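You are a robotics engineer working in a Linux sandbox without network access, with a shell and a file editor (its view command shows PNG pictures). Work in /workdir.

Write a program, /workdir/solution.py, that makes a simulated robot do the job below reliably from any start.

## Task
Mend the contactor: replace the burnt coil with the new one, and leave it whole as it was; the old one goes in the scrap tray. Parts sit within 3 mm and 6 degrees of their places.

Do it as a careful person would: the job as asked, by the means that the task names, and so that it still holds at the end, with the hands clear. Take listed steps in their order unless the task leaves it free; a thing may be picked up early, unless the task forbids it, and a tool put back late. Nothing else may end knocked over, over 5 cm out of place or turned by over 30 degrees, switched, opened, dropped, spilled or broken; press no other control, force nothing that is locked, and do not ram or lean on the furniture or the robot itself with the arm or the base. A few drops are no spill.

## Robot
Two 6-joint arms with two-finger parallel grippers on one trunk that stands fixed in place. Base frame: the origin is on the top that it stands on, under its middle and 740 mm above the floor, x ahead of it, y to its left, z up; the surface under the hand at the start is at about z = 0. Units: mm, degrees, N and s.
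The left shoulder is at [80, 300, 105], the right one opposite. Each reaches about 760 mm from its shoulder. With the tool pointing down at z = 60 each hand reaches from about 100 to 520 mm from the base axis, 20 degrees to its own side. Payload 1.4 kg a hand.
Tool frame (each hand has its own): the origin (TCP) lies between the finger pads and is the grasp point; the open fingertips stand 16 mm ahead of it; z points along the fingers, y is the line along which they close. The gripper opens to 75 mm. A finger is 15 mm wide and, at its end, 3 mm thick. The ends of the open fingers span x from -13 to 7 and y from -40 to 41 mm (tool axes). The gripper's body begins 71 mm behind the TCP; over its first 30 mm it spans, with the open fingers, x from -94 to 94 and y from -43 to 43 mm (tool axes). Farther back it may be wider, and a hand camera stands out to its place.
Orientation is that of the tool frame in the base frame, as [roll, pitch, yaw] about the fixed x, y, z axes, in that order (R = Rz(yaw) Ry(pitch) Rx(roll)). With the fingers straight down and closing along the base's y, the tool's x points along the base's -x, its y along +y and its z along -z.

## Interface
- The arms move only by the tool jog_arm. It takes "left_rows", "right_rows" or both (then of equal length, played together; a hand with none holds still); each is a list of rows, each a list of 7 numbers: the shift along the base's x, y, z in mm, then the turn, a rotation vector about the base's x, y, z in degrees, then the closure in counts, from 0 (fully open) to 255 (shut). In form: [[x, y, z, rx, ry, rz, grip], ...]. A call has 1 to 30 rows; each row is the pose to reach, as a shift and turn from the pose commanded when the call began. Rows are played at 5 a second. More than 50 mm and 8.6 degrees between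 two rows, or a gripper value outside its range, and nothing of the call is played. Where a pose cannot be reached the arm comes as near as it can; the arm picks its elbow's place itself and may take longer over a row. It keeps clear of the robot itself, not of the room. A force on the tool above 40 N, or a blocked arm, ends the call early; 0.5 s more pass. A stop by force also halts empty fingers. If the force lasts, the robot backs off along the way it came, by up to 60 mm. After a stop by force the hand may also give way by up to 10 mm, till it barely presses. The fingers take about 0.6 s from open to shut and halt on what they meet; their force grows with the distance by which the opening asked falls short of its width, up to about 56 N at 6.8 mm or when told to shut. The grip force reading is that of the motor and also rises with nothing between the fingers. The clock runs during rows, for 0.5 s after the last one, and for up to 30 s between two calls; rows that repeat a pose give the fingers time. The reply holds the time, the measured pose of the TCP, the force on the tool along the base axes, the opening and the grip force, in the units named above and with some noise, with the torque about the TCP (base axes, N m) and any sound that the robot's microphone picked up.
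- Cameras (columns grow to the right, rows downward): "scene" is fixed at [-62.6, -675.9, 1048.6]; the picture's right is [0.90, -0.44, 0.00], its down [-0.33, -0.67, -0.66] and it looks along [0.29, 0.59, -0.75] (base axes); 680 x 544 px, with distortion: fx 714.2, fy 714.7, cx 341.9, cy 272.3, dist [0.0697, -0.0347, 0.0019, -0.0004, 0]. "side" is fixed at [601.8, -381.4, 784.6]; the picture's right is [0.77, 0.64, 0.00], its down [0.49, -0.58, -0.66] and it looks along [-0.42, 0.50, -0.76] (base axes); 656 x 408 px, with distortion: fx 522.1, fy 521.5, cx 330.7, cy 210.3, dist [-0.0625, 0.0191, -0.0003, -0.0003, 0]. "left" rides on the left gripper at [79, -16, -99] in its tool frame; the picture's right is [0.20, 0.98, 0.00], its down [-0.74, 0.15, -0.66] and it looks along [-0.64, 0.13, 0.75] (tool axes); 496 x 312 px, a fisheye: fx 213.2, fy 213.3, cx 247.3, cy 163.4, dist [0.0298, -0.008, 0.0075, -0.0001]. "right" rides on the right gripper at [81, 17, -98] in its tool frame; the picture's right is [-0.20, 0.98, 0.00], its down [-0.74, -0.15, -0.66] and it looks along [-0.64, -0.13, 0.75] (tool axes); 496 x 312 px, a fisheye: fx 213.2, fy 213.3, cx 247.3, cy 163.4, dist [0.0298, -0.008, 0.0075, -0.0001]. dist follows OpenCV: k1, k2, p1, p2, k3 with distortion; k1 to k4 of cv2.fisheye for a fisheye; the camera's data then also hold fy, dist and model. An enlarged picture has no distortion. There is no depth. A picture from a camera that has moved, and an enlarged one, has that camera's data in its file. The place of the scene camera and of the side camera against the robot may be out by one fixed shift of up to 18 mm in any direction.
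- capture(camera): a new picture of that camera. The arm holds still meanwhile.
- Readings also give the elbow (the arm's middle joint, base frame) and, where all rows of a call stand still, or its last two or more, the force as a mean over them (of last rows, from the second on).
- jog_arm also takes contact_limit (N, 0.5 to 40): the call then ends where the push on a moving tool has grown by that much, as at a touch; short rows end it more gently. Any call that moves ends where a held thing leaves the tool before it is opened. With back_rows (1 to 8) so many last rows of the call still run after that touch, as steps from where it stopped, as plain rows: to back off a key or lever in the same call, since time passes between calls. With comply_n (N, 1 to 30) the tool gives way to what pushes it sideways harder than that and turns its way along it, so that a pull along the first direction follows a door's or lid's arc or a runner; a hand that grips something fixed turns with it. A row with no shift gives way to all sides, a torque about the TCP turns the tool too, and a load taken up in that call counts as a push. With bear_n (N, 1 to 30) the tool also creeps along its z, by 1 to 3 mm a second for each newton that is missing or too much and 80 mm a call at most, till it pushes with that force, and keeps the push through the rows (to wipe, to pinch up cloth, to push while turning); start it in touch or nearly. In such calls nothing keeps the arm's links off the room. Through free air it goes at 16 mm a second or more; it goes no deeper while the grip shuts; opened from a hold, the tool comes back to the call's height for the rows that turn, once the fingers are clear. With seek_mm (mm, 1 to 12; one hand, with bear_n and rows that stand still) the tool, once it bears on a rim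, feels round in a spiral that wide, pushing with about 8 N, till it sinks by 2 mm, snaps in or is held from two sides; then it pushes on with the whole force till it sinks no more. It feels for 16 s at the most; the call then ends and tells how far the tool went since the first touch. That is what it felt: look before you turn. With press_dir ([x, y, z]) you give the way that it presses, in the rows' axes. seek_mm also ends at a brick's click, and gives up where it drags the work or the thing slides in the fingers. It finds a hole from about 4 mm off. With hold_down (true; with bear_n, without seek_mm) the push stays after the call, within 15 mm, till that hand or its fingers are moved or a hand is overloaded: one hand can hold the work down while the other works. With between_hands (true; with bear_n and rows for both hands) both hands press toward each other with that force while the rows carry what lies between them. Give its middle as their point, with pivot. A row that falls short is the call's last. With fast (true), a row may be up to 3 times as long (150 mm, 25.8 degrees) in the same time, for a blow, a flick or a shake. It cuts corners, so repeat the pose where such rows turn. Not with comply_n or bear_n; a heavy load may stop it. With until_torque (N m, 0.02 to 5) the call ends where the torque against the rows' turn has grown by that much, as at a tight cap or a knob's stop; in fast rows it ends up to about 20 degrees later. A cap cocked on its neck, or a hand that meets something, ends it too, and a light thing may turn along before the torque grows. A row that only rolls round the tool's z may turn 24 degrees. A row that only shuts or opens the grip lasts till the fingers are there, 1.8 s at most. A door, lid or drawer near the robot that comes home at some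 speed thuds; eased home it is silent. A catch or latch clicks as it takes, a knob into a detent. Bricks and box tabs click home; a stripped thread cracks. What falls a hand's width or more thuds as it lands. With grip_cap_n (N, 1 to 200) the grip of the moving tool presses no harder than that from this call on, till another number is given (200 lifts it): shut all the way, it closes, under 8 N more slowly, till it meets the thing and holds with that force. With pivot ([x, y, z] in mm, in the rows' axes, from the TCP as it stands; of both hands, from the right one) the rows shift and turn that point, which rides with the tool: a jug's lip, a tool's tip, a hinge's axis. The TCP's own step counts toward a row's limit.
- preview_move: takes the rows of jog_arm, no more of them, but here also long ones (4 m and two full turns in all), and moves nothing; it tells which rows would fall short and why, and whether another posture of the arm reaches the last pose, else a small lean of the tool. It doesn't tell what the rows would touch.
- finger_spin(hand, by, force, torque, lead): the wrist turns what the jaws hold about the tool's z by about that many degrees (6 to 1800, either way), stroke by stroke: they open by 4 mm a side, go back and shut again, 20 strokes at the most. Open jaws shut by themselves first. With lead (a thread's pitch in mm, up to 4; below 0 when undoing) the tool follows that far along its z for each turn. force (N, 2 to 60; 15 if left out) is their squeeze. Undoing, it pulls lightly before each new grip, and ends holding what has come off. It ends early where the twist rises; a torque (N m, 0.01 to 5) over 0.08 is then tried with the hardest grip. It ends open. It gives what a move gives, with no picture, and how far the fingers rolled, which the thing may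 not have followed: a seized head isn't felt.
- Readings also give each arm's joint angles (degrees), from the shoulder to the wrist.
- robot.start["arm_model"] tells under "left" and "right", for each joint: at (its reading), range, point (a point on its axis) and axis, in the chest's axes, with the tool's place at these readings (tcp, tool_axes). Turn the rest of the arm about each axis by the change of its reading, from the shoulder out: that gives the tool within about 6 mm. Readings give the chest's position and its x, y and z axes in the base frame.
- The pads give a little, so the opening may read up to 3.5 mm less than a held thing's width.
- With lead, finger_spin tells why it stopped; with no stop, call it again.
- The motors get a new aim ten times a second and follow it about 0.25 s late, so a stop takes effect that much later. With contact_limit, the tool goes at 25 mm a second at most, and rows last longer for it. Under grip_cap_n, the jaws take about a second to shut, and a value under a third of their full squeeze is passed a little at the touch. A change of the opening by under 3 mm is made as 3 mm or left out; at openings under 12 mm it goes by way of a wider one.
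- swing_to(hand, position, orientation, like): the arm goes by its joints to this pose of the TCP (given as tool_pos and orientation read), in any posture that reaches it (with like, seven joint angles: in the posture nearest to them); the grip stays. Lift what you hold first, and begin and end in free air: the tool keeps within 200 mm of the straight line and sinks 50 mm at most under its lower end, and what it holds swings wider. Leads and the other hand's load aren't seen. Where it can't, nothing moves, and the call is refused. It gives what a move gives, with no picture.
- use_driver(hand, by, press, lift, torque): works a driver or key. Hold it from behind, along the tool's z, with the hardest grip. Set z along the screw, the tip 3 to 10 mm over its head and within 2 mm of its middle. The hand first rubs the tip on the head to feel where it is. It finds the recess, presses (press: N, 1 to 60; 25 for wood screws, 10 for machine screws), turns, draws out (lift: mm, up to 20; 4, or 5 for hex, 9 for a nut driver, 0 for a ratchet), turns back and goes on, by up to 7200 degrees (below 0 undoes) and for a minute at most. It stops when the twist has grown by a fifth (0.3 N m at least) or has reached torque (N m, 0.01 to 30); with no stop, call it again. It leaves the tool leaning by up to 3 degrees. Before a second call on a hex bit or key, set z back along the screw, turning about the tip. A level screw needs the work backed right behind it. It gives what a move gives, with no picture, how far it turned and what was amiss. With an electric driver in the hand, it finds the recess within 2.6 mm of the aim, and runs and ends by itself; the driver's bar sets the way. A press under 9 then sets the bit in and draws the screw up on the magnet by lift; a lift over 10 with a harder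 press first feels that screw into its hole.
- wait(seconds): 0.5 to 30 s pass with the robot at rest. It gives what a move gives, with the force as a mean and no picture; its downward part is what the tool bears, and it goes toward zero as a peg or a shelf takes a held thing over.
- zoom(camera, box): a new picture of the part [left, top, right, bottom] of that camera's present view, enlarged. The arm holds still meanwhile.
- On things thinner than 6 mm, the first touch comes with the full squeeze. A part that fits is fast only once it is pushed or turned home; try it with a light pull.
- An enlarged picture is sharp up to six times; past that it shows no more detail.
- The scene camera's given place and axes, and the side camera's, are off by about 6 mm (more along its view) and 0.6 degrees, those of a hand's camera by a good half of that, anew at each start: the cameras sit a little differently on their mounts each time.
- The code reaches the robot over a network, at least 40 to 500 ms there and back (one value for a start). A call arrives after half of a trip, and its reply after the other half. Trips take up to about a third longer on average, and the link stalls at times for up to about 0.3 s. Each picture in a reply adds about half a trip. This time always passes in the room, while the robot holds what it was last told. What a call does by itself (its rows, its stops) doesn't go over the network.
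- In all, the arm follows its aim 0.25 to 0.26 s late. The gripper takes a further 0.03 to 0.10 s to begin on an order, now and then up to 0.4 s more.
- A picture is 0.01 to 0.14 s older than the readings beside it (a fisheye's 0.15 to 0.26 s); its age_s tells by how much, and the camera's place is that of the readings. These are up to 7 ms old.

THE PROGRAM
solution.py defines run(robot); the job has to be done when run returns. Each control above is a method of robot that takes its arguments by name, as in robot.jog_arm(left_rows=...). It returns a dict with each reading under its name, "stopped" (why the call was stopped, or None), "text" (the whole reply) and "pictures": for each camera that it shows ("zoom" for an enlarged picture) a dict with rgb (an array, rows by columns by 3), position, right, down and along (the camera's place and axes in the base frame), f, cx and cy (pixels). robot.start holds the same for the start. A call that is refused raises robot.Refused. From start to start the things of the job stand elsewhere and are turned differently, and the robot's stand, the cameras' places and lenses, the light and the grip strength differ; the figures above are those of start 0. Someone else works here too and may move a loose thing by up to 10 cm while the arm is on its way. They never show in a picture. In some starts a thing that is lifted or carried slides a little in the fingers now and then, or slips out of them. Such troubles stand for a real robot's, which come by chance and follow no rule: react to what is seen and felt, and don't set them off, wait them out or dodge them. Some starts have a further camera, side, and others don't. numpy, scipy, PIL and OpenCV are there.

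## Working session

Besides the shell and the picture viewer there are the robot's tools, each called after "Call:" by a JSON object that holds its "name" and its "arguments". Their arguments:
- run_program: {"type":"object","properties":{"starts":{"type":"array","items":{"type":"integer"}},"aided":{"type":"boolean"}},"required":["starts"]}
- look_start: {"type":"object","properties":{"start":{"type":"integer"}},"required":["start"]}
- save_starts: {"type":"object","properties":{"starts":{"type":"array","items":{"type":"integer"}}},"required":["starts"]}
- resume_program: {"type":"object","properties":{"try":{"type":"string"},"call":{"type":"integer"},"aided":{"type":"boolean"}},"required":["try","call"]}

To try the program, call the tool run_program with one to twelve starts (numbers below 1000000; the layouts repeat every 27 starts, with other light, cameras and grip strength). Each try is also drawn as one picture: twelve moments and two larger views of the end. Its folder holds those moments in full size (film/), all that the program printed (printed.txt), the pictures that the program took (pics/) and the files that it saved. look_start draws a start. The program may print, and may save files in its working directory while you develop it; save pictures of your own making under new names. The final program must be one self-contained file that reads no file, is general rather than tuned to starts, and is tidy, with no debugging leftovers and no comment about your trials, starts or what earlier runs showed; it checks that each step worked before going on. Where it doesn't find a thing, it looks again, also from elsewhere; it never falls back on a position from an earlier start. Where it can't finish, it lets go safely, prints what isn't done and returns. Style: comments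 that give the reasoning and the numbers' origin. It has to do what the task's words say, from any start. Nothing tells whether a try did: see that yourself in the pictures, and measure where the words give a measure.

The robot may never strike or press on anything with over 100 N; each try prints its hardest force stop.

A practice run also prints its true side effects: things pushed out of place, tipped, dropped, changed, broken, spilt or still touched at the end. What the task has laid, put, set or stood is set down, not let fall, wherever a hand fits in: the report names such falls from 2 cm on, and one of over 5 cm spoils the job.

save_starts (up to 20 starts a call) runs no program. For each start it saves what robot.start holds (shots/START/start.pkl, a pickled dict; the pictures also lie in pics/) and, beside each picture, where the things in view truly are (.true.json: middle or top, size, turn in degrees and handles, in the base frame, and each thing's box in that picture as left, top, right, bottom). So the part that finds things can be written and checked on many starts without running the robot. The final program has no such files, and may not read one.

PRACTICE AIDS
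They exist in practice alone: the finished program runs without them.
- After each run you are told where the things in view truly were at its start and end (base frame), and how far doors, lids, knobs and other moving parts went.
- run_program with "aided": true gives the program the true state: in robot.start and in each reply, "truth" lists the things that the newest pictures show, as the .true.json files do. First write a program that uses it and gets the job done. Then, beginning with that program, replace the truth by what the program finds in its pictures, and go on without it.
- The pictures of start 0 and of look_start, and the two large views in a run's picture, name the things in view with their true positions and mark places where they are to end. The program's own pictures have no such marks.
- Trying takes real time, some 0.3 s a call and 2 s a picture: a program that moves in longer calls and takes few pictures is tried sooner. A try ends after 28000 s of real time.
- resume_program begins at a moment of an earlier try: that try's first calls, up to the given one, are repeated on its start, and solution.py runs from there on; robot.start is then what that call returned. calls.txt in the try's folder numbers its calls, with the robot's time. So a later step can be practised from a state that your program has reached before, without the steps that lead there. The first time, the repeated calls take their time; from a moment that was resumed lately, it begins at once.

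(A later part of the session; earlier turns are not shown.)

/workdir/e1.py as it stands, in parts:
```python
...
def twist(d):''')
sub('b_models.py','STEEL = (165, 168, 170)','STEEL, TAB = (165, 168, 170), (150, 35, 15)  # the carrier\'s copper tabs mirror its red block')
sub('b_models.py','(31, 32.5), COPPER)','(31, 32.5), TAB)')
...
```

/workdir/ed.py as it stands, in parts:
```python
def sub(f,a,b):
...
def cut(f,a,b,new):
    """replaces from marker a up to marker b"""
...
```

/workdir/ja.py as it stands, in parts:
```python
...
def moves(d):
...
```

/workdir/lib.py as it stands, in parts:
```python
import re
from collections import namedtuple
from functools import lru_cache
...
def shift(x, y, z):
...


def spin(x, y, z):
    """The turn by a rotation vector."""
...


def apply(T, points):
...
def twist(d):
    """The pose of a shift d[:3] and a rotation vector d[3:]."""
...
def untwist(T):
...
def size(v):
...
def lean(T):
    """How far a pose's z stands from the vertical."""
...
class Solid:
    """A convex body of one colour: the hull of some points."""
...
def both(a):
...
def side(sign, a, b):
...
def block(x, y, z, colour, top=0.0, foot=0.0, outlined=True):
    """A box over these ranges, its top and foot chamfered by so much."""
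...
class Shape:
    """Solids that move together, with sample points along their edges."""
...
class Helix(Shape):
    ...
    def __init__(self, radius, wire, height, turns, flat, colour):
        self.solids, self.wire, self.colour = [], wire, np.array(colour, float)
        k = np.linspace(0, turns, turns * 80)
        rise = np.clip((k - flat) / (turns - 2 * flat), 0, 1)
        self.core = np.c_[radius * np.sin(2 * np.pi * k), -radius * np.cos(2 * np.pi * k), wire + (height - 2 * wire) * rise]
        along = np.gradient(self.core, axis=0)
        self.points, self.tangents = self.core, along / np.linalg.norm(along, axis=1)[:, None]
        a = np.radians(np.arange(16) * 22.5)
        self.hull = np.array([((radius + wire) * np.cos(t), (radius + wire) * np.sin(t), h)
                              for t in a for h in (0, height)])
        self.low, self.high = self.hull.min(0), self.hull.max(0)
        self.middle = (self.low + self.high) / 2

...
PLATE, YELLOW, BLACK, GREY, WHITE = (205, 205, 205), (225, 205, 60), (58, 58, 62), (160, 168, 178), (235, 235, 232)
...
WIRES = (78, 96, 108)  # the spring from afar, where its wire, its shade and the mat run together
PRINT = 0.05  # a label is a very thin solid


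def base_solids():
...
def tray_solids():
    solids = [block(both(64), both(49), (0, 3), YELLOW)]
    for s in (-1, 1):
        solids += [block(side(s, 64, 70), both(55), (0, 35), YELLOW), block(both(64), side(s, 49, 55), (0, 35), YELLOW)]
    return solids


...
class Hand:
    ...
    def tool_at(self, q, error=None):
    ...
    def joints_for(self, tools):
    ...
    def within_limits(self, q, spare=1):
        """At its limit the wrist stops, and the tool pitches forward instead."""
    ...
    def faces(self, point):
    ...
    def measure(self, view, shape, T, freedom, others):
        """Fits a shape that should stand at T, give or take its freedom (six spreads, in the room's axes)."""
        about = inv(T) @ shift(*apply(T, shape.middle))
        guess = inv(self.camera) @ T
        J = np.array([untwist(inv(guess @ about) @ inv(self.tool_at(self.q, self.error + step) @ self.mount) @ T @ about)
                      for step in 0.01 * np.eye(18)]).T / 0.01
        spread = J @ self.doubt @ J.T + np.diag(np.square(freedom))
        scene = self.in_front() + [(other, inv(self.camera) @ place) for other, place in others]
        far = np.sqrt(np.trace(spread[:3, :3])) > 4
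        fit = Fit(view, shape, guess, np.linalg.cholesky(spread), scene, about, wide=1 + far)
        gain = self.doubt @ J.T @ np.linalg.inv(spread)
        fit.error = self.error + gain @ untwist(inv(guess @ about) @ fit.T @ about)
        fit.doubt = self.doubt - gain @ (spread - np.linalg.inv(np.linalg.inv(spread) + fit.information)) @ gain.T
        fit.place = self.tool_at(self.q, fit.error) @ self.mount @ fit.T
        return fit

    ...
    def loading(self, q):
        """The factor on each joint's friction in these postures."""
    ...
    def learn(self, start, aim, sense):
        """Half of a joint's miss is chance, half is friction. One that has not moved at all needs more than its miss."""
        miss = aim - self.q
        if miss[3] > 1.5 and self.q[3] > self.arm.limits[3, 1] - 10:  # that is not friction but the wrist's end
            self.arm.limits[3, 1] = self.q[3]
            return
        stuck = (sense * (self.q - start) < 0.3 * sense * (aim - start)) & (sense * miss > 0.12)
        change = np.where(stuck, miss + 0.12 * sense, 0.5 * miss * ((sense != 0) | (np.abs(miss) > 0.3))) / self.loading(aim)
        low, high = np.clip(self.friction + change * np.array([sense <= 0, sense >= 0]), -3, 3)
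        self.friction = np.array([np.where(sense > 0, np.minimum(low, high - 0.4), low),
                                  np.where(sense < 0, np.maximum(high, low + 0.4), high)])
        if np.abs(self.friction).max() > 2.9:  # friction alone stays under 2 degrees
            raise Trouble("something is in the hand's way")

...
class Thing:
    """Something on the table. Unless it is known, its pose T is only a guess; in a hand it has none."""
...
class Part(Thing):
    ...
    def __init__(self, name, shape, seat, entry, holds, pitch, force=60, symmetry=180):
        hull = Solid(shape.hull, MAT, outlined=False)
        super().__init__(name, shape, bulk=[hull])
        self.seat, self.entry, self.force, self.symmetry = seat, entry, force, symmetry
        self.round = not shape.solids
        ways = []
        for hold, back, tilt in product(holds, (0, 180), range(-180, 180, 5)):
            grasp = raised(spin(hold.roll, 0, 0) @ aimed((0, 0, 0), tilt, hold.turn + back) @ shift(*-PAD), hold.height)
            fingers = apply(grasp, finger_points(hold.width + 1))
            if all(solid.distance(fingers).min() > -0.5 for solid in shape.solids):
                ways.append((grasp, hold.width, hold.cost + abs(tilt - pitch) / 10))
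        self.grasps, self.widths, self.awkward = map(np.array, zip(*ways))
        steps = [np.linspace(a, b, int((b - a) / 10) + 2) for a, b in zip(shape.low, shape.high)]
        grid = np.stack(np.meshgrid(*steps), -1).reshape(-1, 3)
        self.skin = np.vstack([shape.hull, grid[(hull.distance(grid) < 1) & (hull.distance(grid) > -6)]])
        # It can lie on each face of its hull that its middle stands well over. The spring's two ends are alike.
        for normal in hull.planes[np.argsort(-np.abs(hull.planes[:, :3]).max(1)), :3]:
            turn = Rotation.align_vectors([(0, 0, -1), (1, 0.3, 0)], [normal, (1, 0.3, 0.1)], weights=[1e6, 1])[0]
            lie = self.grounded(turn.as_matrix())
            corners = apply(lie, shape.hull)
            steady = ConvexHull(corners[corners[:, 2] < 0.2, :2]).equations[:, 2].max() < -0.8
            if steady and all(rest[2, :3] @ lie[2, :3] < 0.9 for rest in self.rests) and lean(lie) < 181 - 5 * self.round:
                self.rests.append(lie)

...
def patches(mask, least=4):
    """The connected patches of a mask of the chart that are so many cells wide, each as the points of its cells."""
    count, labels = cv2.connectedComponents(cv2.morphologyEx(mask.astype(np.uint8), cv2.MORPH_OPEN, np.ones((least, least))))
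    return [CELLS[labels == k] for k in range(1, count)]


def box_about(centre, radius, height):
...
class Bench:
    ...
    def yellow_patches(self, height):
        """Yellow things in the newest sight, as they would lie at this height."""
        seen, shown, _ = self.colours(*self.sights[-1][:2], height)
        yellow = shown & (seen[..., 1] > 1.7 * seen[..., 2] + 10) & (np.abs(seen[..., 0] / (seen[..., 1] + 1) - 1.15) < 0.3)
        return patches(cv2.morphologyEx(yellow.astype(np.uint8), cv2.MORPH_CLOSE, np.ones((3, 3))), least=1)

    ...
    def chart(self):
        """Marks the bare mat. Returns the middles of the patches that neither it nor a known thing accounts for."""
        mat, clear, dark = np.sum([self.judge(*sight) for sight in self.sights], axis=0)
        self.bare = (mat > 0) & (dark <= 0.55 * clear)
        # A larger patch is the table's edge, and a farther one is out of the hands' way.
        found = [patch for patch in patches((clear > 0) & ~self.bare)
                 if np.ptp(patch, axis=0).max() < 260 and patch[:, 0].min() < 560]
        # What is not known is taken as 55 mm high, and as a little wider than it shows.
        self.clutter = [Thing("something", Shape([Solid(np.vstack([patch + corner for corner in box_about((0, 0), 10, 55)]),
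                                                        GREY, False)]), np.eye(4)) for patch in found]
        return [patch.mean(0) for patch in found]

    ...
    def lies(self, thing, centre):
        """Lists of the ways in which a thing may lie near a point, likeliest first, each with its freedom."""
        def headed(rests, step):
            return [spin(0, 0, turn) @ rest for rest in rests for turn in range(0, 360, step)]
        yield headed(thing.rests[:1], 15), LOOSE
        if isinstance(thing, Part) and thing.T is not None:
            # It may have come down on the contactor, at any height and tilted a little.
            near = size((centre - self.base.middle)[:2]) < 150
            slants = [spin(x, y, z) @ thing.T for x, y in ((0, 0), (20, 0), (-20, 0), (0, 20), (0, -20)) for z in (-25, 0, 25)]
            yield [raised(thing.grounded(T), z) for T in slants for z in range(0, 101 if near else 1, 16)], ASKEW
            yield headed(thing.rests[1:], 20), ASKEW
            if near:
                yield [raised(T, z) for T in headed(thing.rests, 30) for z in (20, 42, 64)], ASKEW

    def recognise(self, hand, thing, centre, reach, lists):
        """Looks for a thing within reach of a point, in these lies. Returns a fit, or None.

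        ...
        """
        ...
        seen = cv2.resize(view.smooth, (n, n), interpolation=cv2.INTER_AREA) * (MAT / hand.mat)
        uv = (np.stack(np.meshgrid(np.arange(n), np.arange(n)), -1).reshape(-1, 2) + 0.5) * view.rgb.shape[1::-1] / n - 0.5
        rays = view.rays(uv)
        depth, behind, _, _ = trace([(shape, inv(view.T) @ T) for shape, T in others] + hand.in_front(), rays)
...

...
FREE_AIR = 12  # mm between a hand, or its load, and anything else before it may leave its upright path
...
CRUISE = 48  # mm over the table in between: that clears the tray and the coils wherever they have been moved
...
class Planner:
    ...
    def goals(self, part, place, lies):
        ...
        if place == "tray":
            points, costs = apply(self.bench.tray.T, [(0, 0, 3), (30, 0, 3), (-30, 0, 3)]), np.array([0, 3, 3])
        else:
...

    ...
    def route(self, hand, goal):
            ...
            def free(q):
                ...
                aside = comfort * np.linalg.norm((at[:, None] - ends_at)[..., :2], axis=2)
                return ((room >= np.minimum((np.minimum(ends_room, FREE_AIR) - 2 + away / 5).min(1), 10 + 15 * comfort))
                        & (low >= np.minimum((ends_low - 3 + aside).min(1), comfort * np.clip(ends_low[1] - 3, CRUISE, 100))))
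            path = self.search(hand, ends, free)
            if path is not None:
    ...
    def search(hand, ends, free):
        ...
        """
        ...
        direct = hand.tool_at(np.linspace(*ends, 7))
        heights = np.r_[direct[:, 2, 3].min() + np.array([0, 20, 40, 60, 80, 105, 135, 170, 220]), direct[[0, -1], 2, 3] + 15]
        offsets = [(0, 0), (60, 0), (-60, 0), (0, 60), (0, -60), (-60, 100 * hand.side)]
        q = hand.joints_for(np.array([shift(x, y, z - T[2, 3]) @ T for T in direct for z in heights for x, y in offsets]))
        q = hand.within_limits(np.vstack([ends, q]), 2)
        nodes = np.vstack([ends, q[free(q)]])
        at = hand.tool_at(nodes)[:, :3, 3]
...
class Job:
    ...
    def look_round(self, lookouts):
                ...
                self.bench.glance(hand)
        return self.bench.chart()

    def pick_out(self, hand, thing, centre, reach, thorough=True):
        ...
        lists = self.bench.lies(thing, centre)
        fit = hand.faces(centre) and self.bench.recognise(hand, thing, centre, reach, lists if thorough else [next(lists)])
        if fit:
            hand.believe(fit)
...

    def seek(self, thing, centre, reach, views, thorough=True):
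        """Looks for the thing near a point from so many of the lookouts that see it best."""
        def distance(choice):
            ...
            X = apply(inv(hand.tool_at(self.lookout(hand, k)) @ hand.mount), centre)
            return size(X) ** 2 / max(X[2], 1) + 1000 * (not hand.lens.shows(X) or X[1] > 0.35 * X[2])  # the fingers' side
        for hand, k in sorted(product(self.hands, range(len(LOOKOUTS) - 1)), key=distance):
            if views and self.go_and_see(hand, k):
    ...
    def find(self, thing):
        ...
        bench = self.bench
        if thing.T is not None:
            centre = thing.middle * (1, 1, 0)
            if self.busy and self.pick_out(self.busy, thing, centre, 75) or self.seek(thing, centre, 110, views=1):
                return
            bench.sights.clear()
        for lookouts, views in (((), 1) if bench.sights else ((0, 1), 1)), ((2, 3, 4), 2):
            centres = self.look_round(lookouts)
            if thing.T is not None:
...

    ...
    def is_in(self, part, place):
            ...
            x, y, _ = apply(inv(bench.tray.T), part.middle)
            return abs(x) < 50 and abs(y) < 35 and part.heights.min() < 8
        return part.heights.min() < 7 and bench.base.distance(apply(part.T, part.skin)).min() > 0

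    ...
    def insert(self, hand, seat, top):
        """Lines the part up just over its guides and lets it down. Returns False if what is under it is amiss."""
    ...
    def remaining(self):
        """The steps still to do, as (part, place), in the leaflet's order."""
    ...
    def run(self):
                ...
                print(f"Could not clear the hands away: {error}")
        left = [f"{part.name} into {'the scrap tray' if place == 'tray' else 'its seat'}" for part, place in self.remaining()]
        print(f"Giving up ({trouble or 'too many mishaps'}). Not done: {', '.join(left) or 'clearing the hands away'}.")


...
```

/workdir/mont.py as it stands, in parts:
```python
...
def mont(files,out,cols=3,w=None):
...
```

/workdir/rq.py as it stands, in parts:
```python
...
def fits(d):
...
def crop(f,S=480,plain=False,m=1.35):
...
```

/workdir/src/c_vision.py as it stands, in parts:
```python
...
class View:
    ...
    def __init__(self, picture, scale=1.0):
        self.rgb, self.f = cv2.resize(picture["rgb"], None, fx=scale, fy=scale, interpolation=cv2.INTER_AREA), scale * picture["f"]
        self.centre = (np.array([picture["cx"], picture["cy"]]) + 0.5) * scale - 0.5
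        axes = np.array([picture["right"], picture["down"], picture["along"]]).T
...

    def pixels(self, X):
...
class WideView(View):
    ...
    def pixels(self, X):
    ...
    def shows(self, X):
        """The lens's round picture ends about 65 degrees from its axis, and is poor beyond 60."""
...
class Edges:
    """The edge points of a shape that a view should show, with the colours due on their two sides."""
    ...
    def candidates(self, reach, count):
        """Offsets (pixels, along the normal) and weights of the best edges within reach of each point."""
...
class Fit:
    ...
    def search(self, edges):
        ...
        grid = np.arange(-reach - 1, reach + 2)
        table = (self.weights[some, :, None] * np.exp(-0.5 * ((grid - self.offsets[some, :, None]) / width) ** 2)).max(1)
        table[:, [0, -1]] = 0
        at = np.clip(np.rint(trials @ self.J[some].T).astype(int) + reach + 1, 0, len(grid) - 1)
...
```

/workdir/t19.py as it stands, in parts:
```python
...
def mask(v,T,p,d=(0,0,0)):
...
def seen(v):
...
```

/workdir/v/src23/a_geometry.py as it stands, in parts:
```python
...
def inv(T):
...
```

View /workdir/v/a.png

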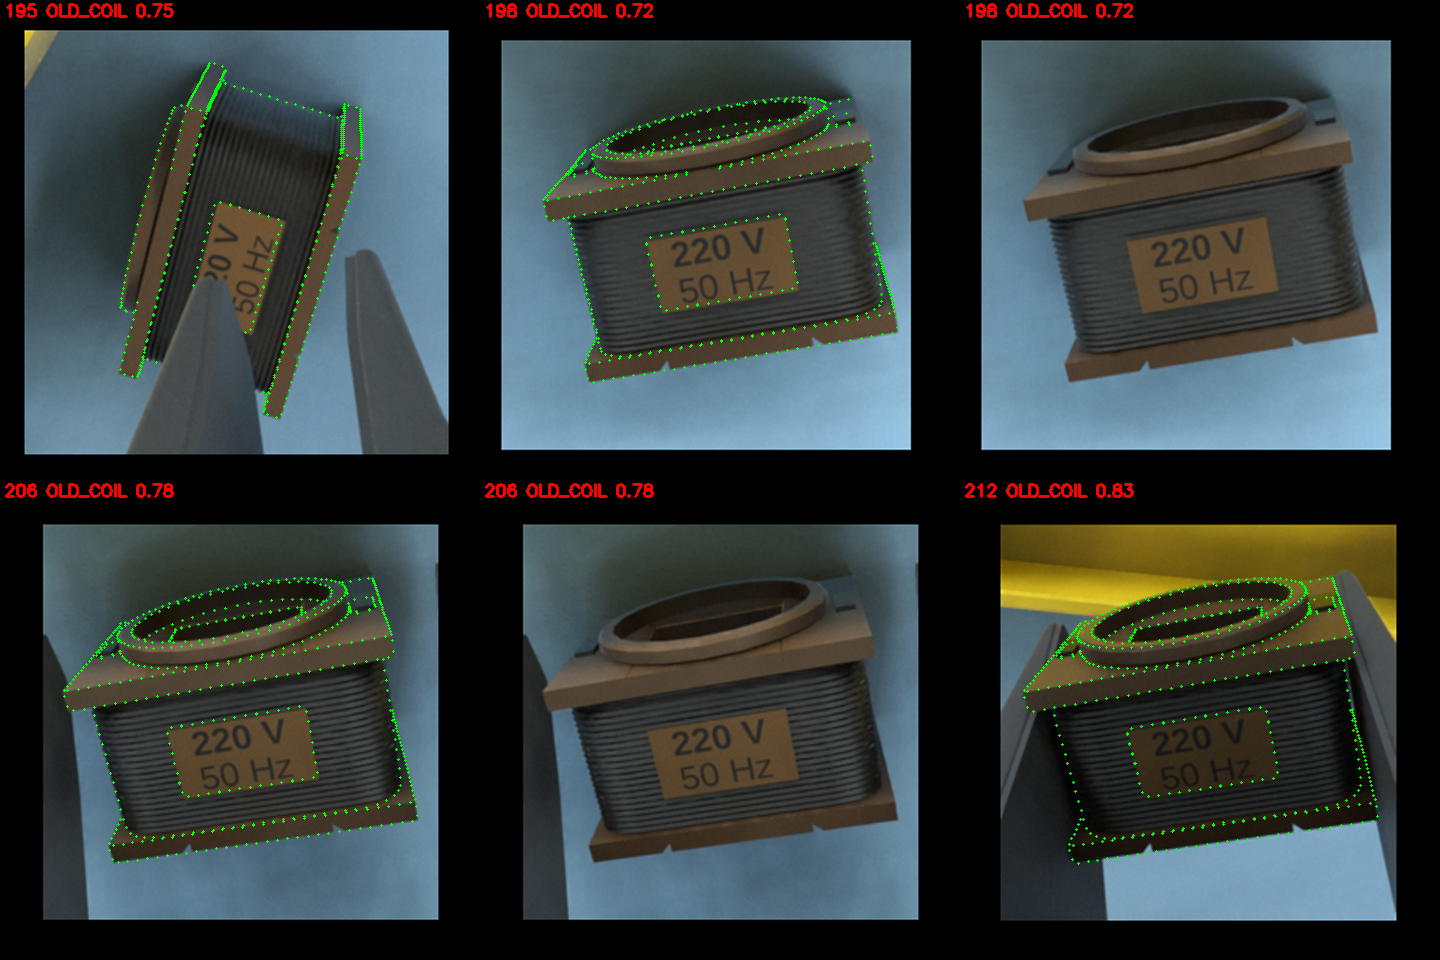

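```bash
cd /workdir && cat > t47.py <<'E'
from rq import *
F=fits('runs/029_start3')
f=[f for f in F if f['name']=='TRAY' and f['call']==214][0]
rng=np.random.default_rng(1);R=[]
for k in range(25):
    d=rng.normal(size=6)*(3,3,2,1.2,1.2,1)
    G=f['guess']@f['about']@twist(d)@inv(f['about'])
    g=Fit(f['view'],lib.TRAY,G,(2,2,2,1,1,1),f['others'],f['about'],1)
    R.append((g.quality,g.count,untwist(inv(f['guess']@f['about'])@g.T@f['about']),g.T))
R.sort(key=lambda r:-r[0])
for r in R[:8]: print(round(r[0],2),r[1],r[2])
h=dict(f);h['T']=R[0][3];h['q']=R[0][0]
mont([crop(h,S=700,m=1.05),crop(h,S=700,m=1.05,plain=True)],'v/a.png',2)
E
python3 t47.py
```

```text
0.68 413 [ 2.02 -3.37 -6.18  0.35  1.51  0.57]
0.56 311 [-3.25 -2.89 -3.13 -0.47  2.07  1.25]
0.53 307 [ 1.1  -3.86 -0.03  3.45  0.04  0.65]
0.5 311 [-2.13  0.26  1.08 -0.46  2.27 -0.34]
0.44 376 [-3.29 -2.31  0.09  2.52  1.17  0.88]
0.44 376 [-3.26 -2.38  0.17  2.59  1.08  0.96]
0.43 306 [ 2.03 -0.99  1.77  0.22  0.61  0.45]
0.39 369 [-2.66  0.39  1.58  0.29  1.55  0.49]
```

View /workdir/v/a.png

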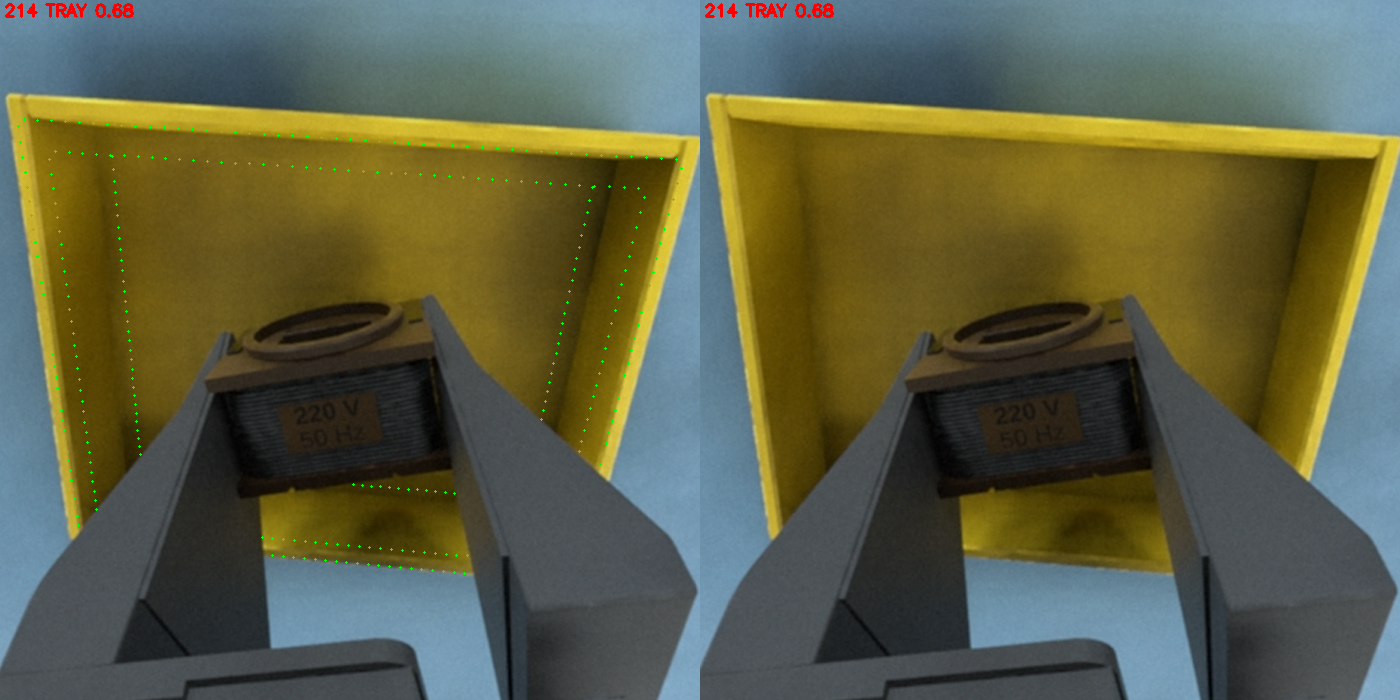

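```bash
cd /workdir && cat > t47.py <<'E'
from rq import *
from scipy.optimize import least_squares
F=fits('runs/029_start3')
f=[f for f in F if f['name']=='TRAY' and f['call']==214][0]
v=f['view'];print(v.rgb.shape,v.f,v.centre)
rgb=v.smooth;yel=((rgb[...,0]>1.3*rgb[...,2])&(rgb[...,1]>90)).astype(np.uint8)
E=Edges(v,lib.TRAY,f['T'],f['others'])
# chamfer fit of the outer top rim
blue=(rgb[...,2]>rgb[...,0]*1.0).astype(np.uint8)&(rgb[...,2]>95)
sd=cv2.distanceTransform(1-yel,cv2.DIST_L2,5)-cv2.distanceTransform(yel,cv2.DIST_L2,5)
cv2.imwrite('v/b.png',np.hstack([v.rgb[:,:,::-1],cv2.cvtColor(yel*255,cv2.COLOR_GRAY2BGR)]))
for T in (f['guess'],f['T']):
    print(v.pixels(apply(T,[(x,y,35) for x in(-70,70) for y in(-55,55)])), inv(T)[:3,3])
E
python3 t47.py
```

```text
(496, 496, 3) 384.6 [228.9 283.3]
[[ 50.36 381.8 ]
 [ 12.23  81.4 ]
 [394.86 415.77]
 [481.9  114.98]] [  4.84  46.56 161.6 ]
[[ 48.36 374.37]
 [ -2.11  77.91]
 [390.28 410.05]
 [476.27 101.52]] [ 13.13  48.37 159.65]
```

View /workdir/v/b.png

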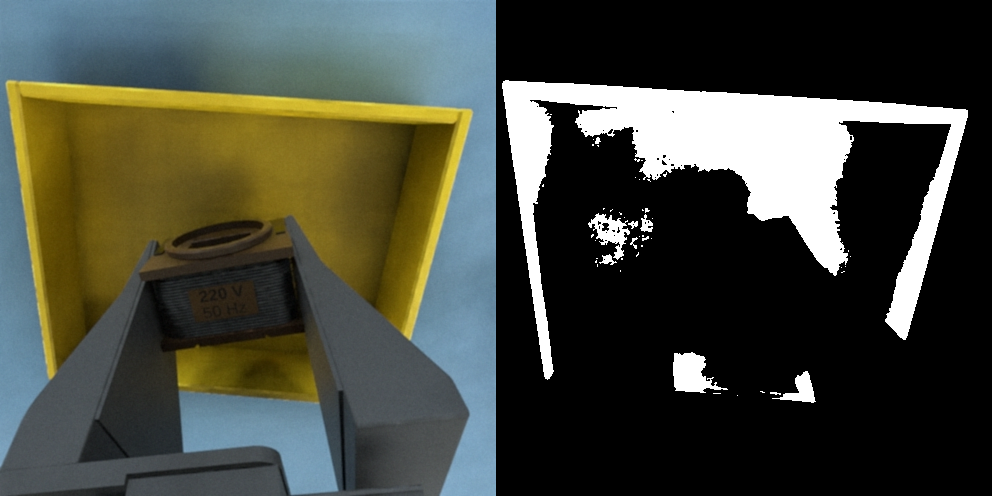

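```bash
cd /workdir && cat > t47.py <<'E'
from rq import *
from scipy.optimize import least_squares
F=fits('runs/029_start3')
f=[f for f in F if f['name']=='TRAY' and f['call']==214][0]
v=f['view']
def res(d):
    T=f['guess']@twist(d);P=v.pixels(apply(T,[(-70,55,35),(70,55,35),(-70,-55,35),(70,-55,35)]))
    def dl(a,b,p):
        t=(b-a)/size(b-a);return t[0]*(p[1]-a[1])-t[1]*(p[0]-a[0])
    return np.r_[P[0]-(7,81),P[1]-(472,110),dl(P[0],P[2],(47,375)),dl(P[1],P[3],(410,338)),dl(P[2],P[3],(318,402)),dl(P[2],P[3],(180,391)),d*0.05]
r=least_squares(res,np.zeros(6));print(r.x,r.fun)
T=f['guess']@twist(r.x)
g=Fit(v,lib.TRAY,T,(.5,.5,.5,.3,.3,.3),f['others'],f['about'],0);print(g.quality,g.count)
E=Edges(v,lib.TRAY,T,f['others']);o,w=E.candidates(4,3);print(E.sure.sum(),len(E))
im=cv2.resize(v.rgb[:,:,::-1],None,fx=2,fy=2,interpolation=cv2.INTER_CUBIC)
for u,s,oo,ww in zip(E.uv,E.sure,o,w):
    ok=((abs(oo)<1.6)&(ww>0)).any()
    cv2.circle(im,tuple(np.rint(u*2+.5).astype(int)),2 if s else 1,(0,255,0) if ok else (0,0,255),-1)
cv2.imwrite('v/b.png',im)
E
python3 t47.py
```

```text
[-2.01  0.72 -1.55  0.    1.1   0.48] [-0.18 -0.44 -0.25  0.07  0.68 -0.05 -0.25 -0.36 -0.1   0.04 -0.08  0.    0.05  0.02]
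0.927007299270073 370
128 370
```

View /workdir/v/b.png

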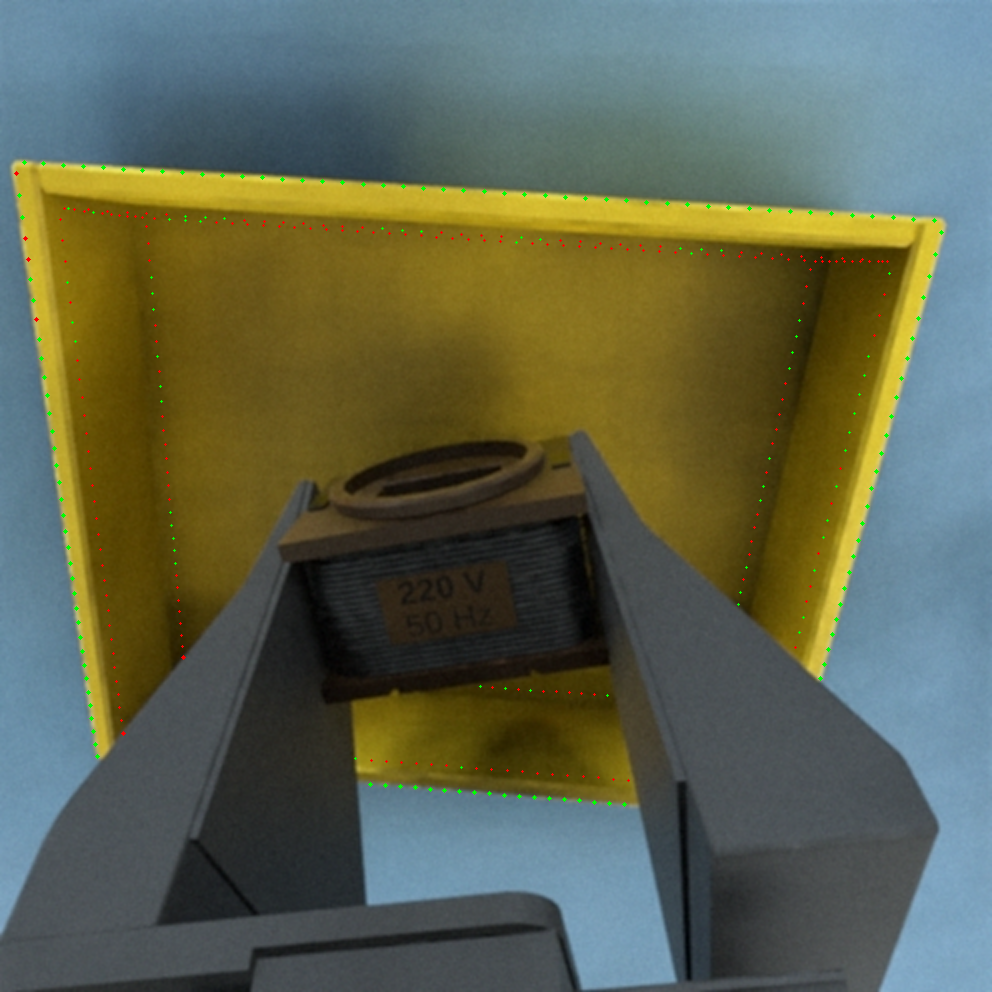

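```bash
cd /workdir && cat > t47.py <<'E'
from rq import *
G=[]
for r in ('029_start3','029_start0','029_start2','029_start4'):
    F=fits('runs/'+r);G+=[f for f in F if f['name']=='TRAY' and f['view'].f>340][::2]
print(len(G))
def tray(t,fl):
    S=[block(both(70-t),both(55-t),(0,fl),YELLOW)]
    for s in(-1,1): S+=[block(side(s,70-t,70),both(55),(0,35),YELLOW),block(both(70-t),side(s,55-t,55),(0,35),YELLOW)]
    return Shape(S,step=3)
for t,fl in ((6,3),(4,3),(3.5,3),(3,3),(2.5,3),(3,4),(3,2)):
    sh=tray(t,fl);o=[]
    for f in G:
        g=Fit(f['view'],sh,f['guess'],f['spread'],f['others'],f['about'],f['wide'])
        E=Edges(f['view'],sh,g.T,f['others']);of,w=E.candidates(4,3)
        o.append((g.quality,(w*np.exp(-.5*(of/.9)**2)).max(1).mean()))
    o=np.array(o);print(t,fl,o[:,0],o[:,1].mean().round(3))
E
python3 t47.py
```

```text
20
6 3 [0.95 0.95 0.94 0.47 0.36 0.94 0.93 0.93 0.94 0.96 0.96 0.95 0.87 0.96 0.96 0.96 0.93 0.94 0.94 0.91] 0.429
4 3 [0.95 0.95 0.89 0.85 0.89 0.89 0.92 0.89 0.92 0.95 0.95 0.95 0.93 0.96 0.96 0.96 0.92 0.95 0.95 0.95] 0.615
3.5 3 [0.94 0.94 0.94 0.87 0.8  0.95 0.92 0.95 0.93 0.95 0.95 0.95 0.93 0.96 0.96 0.96 0.93 0.95 0.95 0.95] 0.531
3 3 [0.94 0.94 0.95 0.8  0.8  0.94 0.85 0.95 0.94 0.95 0.95 0.96 0.89 0.96 0.96 0.96 0.93 0.93 0.93 0.95] 0.49
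2.5 3 [0.94 0.94 0.95 0.59 0.53 0.94 0.58 0.95 0.95 0.96 0.96 0.95 0.64 0.96 0.96 0.96 0.89 0.94 0.94 0.95] 0.442
3 4 [0.94 0.95 0.94 0.87 0.88 0.91 0.88 0.95 0.94 0.95 0.95 0.96 0.67 0.96 0.96 0.96 0.93 0.95 0.95 0.95] 0.501
3 2 [0.94 0.94 0.94 0.79 0.79 0.9  0.81 0.94 0.94 0.95 0.95 0.95 0.92 0.96 0.96 0.96 0.92 0.95 0.95 0.95] 0.493
```

```bash
cd /workdir && sed -i 's/for t,fl in .*/for t,fl in ((4,3),(4,4),(4,5),(4.3,4)):/' t47.py && python3 t47.py; cat ed.py; awk 'length>120{print FILENAME": "FNR": "length}' src/*.py
```

```text
20
4 3 [0.95 0.95 0.89 0.85 0.89 0.89 0.92 0.89 0.92 0.95 0.95 0.95 0.93 0.96 0.96 0.96 0.92 0.95 0.95 0.95] 0.615
4 4 [0.95 0.95 0.93 0.86 0.86 0.93 0.92 0.93 0.94 0.95 0.95 0.95 0.93 0.96 0.96 0.96 0.93 0.95 0.95 0.94] 0.62
4 5 [0.95 0.95 0.93 0.93 0.87 0.93 0.92 0.93 0.94 0.95 0.95 0.95 0.94 0.96 0.96 0.96 0.92 0.95 0.95 0.95] 0.661
4.3 4 [0.92 0.92 0.9  0.89 0.9  0.9  0.92 0.88 0.93 0.96 0.96 0.95 0.91 0.96 0.96 0.95 0.92 0.95 0.95 0.91] 0.59
def sub(f,a,b):
    f='/workdir/src/'+f;s=open(f).read();assert s.count(a)==1,(f,s.count(a),a);open(f,'w').write(s.replace(a,b))
def cut(f,a,b,new):
    """replaces from marker a up to marker b"""
    f='/workdir/src/'+f;s=open(f).read();assert s.count(a)==1,(f,s.count(a),a);i=s.index(a);j=s.index(b,i+1) if b else len(s);open(f,'w').write(s[:i]+new+s[j:])
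src/a_geometry.py: 189: 125
src/c_vision.py: 9: 131
src/c_vision.py: 218: 121
src/e_hand.py: 125: 121
src/e_hand.py: 195: 121
src/e_hand.py: 201: 125
src/f_bench.py: 86: 122
src/f_bench.py: 111: 125
src/f_bench.py: 170: 124
src/f_bench.py: 193: 124
src/f_bench.py: 231: 127
src/f_bench.py: 246: 123
src/g_planner.py: 230: 126
src/g_planner.py: 249: 126
src/g_planner.py: 251: 122
src/h_job.py: 205: 123
src/h_job.py: 218: 123
src/h_job.py: 237: 123
src/h_job.py: 239: 122
src/h_job.py: 511: 126
```

```bash
cd /workdir && cat > t48.py <<'E'
from ed import *
sub('b_models.py','''    solids = [block(both(64), both(49), (0, 3), YELLOW)]
    for s in (-1, 1):
        solids += [block(side(s, 64, 70), both(55), (0, 35), YELLOW), block(both(64), side(s, 49, 55), (0, 35), YELLOW)]''',
'''    solids = [block(both(66), both(51), (0, TRAY_FLOOR), YELLOW)]
    for s in (-1, 1):
        solids += [block(side(s, 66, 70), both(55), (0, 35), YELLOW), block(both(66), side(s, 51, 55), (0, 35), YELLOW)]''')
sub('b_models.py','PRINT = 0.05  # a label is a very thin solid\n','PRINT = 0.05  # a label is a very thin solid\nTRAY_FLOOR = 5\n')
sub('g_planner.py','points, costs = apply(self.bench.tray.T, [(0, 0, 3), (30, 0, 3), (-30, 0, 3)]), np.array([0, 3, 3])',
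    'points, costs = apply(self.bench.tray.T, [(x, 0, TRAY_FLOOR) for x in (0, 30, -30)]), np.array([0, 3, 3])')
sub('h_job.py','part.heights.min() < 8','part.heights.min() < TRAY_FLOOR + 5')
sub('a_geometry.py','''        self.core = np.c_[radius * np.sin(2 * np.pi * k), -radius * np.cos(2 * np.pi * k), wire + (height - 2 * wire) * rise]
''','''        angle = 2 * np.pi * k
        self.core = np.c_[radius * np.sin(angle), -radius * np.cos(angle), wire + (height - 2 * wire) * rise]
''')
sub('c_vision.py','''        self.rgb, self.f = cv2.resize(picture["rgb"], None, fx=scale, fy=scale, interpolation=cv2.INTER_AREA), scale * picture["f"]
''','''        self.rgb = cv2.resize(picture["rgb"], None, fx=scale, fy=scale, interpolation=cv2.INTER_AREA)
        self.f = scale * picture["f"]
''')
sub('c_vision.py','''        table = (self.weights[some, :, None] * np.exp(-0.5 * ((grid - self.offsets[some, :, None]) / width) ** 2)).max(1)
''','''        nearness = np.exp(-0.5 * ((grid - self.offsets[some, :, None]) / width) ** 2)
        table = (self.weights[some, :, None] * nearness).max(1)
''')
sub('e_hand.py','''        J = np.array([untwist(inv(guess @ about) @ inv(self.tool_at(self.q, self.error + step) @ self.mount) @ T @ about)
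                      for step in 0.01 * np.eye(18)]).T / 0.01
''','''        cameras = [self.tool_at(self.q, self.error + step) @ self.mount for step in 0.01 * np.eye(18)]
        J = np.array([untwist(inv(camera @ guess @ about) @ T @ about) for camera in cameras]).T / 0.01
''')
sub('e_hand.py','''        """Half of a joint's miss is chance, half is friction. One that has not moved at all needs more than its miss."""''',
'''        """Half of a joint's miss is chance, half is friction. One that has not moved needs more than its miss."""''')
sub('e_hand.py','''        change = np.where(stuck, miss + 0.12 * sense, 0.5 * miss * ((sense != 0) | (np.abs(miss) > 0.3))) / self.loading(aim)
''','''        telling = (sense != 0) | (np.abs(miss) > 0.3)
        change = np.where(stuck, miss + 0.12 * sense, 0.5 * miss * telling) / self.loading(aim)
''')
sub('f_bench.py','''            if steady and all(rest[2, :3] @ lie[2, :3] < 0.9 for rest in self.rests) and lean(lie) < 181 - 5 * self.round:
''','''            new = all(rest[2, :3] @ lie[2, :3] < 0.9 for rest in self.rests) and not (self.round and lean(lie) > 176)
            if steady and new:
''')
sub('f_bench.py','''    count, labels = cv2.connectedComponents(cv2.morphologyEx(mask.astype(np.uint8), cv2.MORPH_OPEN, np.ones((least, least))))
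''','''    wide = cv2.morphologyEx(mask.astype(np.uint8), cv2.MORPH_OPEN, np.ones((least, least)))
    count, labels = cv2.connectedComponents(wide)
''')
sub('f_bench.py','''        yellow = shown & (seen[..., 1] > 1.7 * seen[..., 2] + 10) & (np.abs(seen[..., 0] / (seen[..., 1] + 1) - 1.15) < 0.3)
''','''        red, green, blue = np.moveaxis(seen, -1, 0)
        yellow = shown & (green > 1.7 * blue + 10) & (np.abs(red / (green + 1) - 1.15) < 0.3)
''')
sub('f_bench.py','''        self.clutter = [Thing("something", Shape([Solid(np.vstack([patch + corner for corner in box_about((0, 0), 10, 55)]),
                                                        GREY, False)]), np.eye(4)) for patch in found]
''','''        lumps = [np.vstack([patch + corner for corner in box_about((0, 0), 10, 55)]) for patch in found]
        self.clutter = [Thing("something", Shape([Solid(lump, GREY, False)]), np.eye(4)) for lump in lumps]
''')
sub('f_bench.py','''            slants = [spin(x, y, z) @ thing.T for x, y in ((0, 0), (20, 0), (-20, 0), (0, 20), (0, -20)) for z in (-25, 0, 25)]
''','''            tilts = (0, 0), (20, 0), (-20, 0), (0, 20), (0, -20)
            slants = [spin(x, y, z) @ thing.T for x, y in tilts for z in (-25, 0, 25)]
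''')
sub('f_bench.py','''        uv = (np.stack(np.meshgrid(np.arange(n), np.arange(n)), -1).reshape(-1, 2) + 0.5) * view.rgb.shape[1::-1] / n - 0.5
''','''        grid = np.stack(np.meshgrid(np.arange(n), np.arange(n)), -1).reshape(-1, 2)
        uv = (grid + 0.5) * view.rgb.shape[1::-1] / n - 0.5
''')
sub('g_planner.py','''                return ((room >= np.minimum((np.minimum(ends_room, FREE_AIR) - 2 + away / 5).min(1), 10 + 15 * comfort))
                        & (low >= np.minimum((ends_low - 3 + aside).min(1), comfort * np.clip(ends_low[1] - 3, CRUISE, 100))))
''','''                least_room = np.minimum((np.minimum(ends_room, FREE_AIR) - 2 + away / 5).min(1), 10 + 15 * comfort)
                least_low = np.minimum((ends_low - 3 + aside).min(1), comfort * np.clip(ends_low[1] - 3, CRUISE, 100))
                return (room >= least_room) & (low >= least_low)
''')
sub('g_planner.py','''        heights = np.r_[direct[:, 2, 3].min() + np.array([0, 20, 40, 60, 80, 105, 135, 170, 220]), direct[[0, -1], 2, 3] + 15]
''','''        rises = np.array([0, 20, 40, 60, 80, 105, 135, 170, 220])
        heights = np.r_[direct[:, 2, 3].min() + rises, direct[[0, -1], 2, 3] + 15]
''')
sub('g_planner.py','''        q = hand.joints_for(np.array([shift(x, y, z - T[2, 3]) @ T for T in direct for z in heights for x, y in offsets]))
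        q = hand.within_limits(np.vstack([ends, q]), 2)
''','''        tools = np.array([shift(x, y, z - T[2, 3]) @ T for T in direct for z in heights for x, y in offsets])
        q = hand.within_limits(np.vstack([ends, hand.joints_for(tools)]), 2)
''')
sub('h_job.py','''        fit = hand.faces(centre) and self.bench.recognise(hand, thing, centre, reach, lists if thorough else [next(lists)])
''','''        lists = lists if thorough else [next(lists)]
        fit = hand.faces(centre) and self.bench.recognise(hand, thing, centre, reach, lists)
''')
sub('h_job.py','''            return size(X) ** 2 / max(X[2], 1) + 1000 * (not hand.lens.shows(X) or X[1] > 0.35 * X[2])  # the fingers' side
''','''            hidden = not hand.lens.shows(X) or X[1] > 0.35 * X[2]  # the fingers fill the picture's lower end
            return size(X) ** 2 / max(X[2], 1) + 1000 * hidden
''')
cut('h_job.py','''            if thing.T is not None:
                centres = sorted(''','''                bench.chart()
                return''','''            if thing.T is not None:
                centres += [other.middle * (1, 1, 0) for other in (bench.base, bench.tray) if other.known]
                centres.sort(key=lambda centre: size(centre - thing.middle))
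            # What has not been handled yet stands upright; the rest may have fallen over.
            modes = (False,) if thing.T is None else (False, True)
            if any(self.seek(thing, centre, 55, views, thorough) for thorough in modes for centre in centres):
''')
sub('h_job.py','''        left = [f"{part.name} into {'the scrap tray' if place == 'tray' else 'its seat'}" for part, place in self.remaining()]
        print(f"Giving up ({trouble or 'too many mishaps'}). Not done: {', '.join(left) or 'clearing the hands away'}.")
''','''        left = ", ".join(f"{part.name} into its {place}" for part, place in self.remaining())
        print(f"Giving up ({trouble or 'too many mishaps'}). Not done: {left or 'clearing the hands away'}.")
''')
sub('a_geometry.py','import re\n','''"""Mends the contactor: takes off cover, carrier and spring, puts the burnt coil into the scrap tray and the
new one in its place, and builds the rest up again in the leaflet's order till the cover snaps on.

The parts go into their guides with about a millimetre of play, while the arms' readings are off by ten times
that. So everything is measured with the hand cameras, by fitting the known shapes' edges to enlarged pictures,
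and each part is steered to its place with the work and the part in the same picture.

There is no fixed sequence of moves. Each round looks at where the parts were last seen and takes or puts the
one that is due, so a part that has slipped or been moved is searched for and then treated like any other.
"""

import re
''')
E
python3 t48.py && python3 build.py && awk 'length>120{print FILENAME": "FNR": "length}' src/*.py; python3 -c "import lib; b=lib.Bench(); print([len(p.rests) for p in b.parts])"; python3 -c "
import sys;sys.path.insert(0,'v');import lib29 as lib; b=lib.Bench(); print([len(p.rests) for p in b.parts])"; python3 sq.py runs/029_start4 runs/029_start2; python3 -m pyflakes lib.py 2>&1 | head
```

```text
[6, 6, 8, 12, 8]
[6, 6, 8, 12, 8]
029_start4 | 31?scra | 43?new | 50 cove ta | 90 carr ta | 118 spri ta | 149 burn tr | 182 new se | 243 spri se | 283 carr se !! | 297?carr | 300 carr ta | 325?carr | 327 carr ta | 354 carr ta | 402?carr | 404 carr se | 444 cove se
029_start2 | 31?scra | 37?new | 108 cove ta | 140 carr ta | 167 spri ta | 199 burn tr | 230 new se | 278 spri se | 313 carr se | 346 cove se
python3.13: No module named pyflakes
```

```bash
cd /workdir && awk -F'[][]' '$2>=37 && $2<=108' runs/029_start2/log.txt | cut -c1-110 | awk '/fit/{q=$4; if(c!=$1){if(c)print c,n,"fits best",b; c=$1;n=0;b=""}; n++; if(q>b)b=q" "$3;next}{print}' | head -90
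```

```text
[37] > find new coil t=86.2
[37]   route right n=41 top=187
[38] > pick_out right new coil    t=94.3
[37] 2 fits best q=0.96 TRAY
[39]   route right n=29 top=167
[40]   route left n=71 top=190
[39] 4 fits best q=0.42 NEW_COIL
[42] > pick_out left new coil    t=104.7
[43]   route left n=57 top=201
[42] 1 fits best q=0.89 BASE
[45] > pick_out left new coil    t=109.7
[45] 1 fits best q=0.95 BASE
[46]   route left n=27 top=207
[46] 4 fits best q=0.29 NEW_COIL
[49]   route left n=27 top=204
[48] 1 fits best q=0.96 BASE
[52]   route left n=43 top=201
[54]   route left n=29 top=168
[55]   route right n=71 top=187
[51] 1 fits best q=0.91 BASE
[59]   route right n=27 top=205
[58] 1 fits best q=0.98 BASE
[62]   route right n=44 top=198
[64] > pick_out right new coil    t=145.0
[61] 1 fits best q=0.73 BASE
[65]   route right n=29 top=166
[66]   route left n=72 top=187
[65] 4 fits best q=0.07 NEW_COIL
[69] > pick_out left new coil    t=158.8
[69] 1 fits best q=0.97 BASE
[70]   route left n=72 top=188
[72]   route right n=29 top=166
[73] > pick_out right new coil    t=171.5
[70] 4 fits best q=0.25 NEW_COIL
[74]   route right n=29 top=167
[75]   route left n=72 top=188
[74] 4 fits best q=0.10 NEW_COIL
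[78] > pick_out left new coil    t=184.1
[78] 1 fits best q=0.97 BASE
[79]   route left n=72 top=188
[81]   route right n=29 top=166
[82] > pick_out right new coil    t=196.8
[79] 4 fits best q=0.44 NEW_COIL
[83]   route right n=29 top=167
[84]   route left n=72 top=188
[83] 4 fits best q=0.15 NEW_COIL
[87] > pick_out left new coil    t=209.4
[87] 1 fits best q=0.97 BASE
[88]   route left n=72 top=189
[90]   route right n=29 top=166
[91] > pick_out right new coil    t=222.2
[88] 4 fits best q=0.34 NEW_COIL
[92]   route right n=21 top=166
[92] 4 fits best q=0.40 NEW_COIL
[94] > pick_out right new coil    t=227.9
[94] 1 fits best q=0.88 BASE
[95]   route right n=21 top=167
[96] > pick_out right new coil    t=233.9
[95] 4 fits best q=0.34 NEW_COIL
[97]   route right n=20 top=167
[97] 4 fits best q=0.06 NEW_COIL
[99] > pick_out right new coil    t=239.7
[99] 1 fits best q=0.95 BASE
[100]   route right n=51 top=168
[101]   route left n=75 top=192
[100] 4 fits best q=0.06 NEW_COIL
[103] > pick_out left new coil    t=252.1
[104]   route left n=56 top=202
[103] 1 fits best q=0.95 BASE
[106] > pick_out left new coil    t=256.5
[106] 1 fits best q=0.96 BASE
[107] 4 fits best q=0.95 NEW_COIL
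[108] > take cover table t=256.5
[108]   taking left q=[36. 16. 94. 58. 99. 37.] grasp=[ -5.   0.  60.   0. -15.   0.] w=56 (60, 95, 75)
[108]   in seat cover True [0. 0. 0. 0. 0. 0.]
[108]   route left n=61 top=202
```

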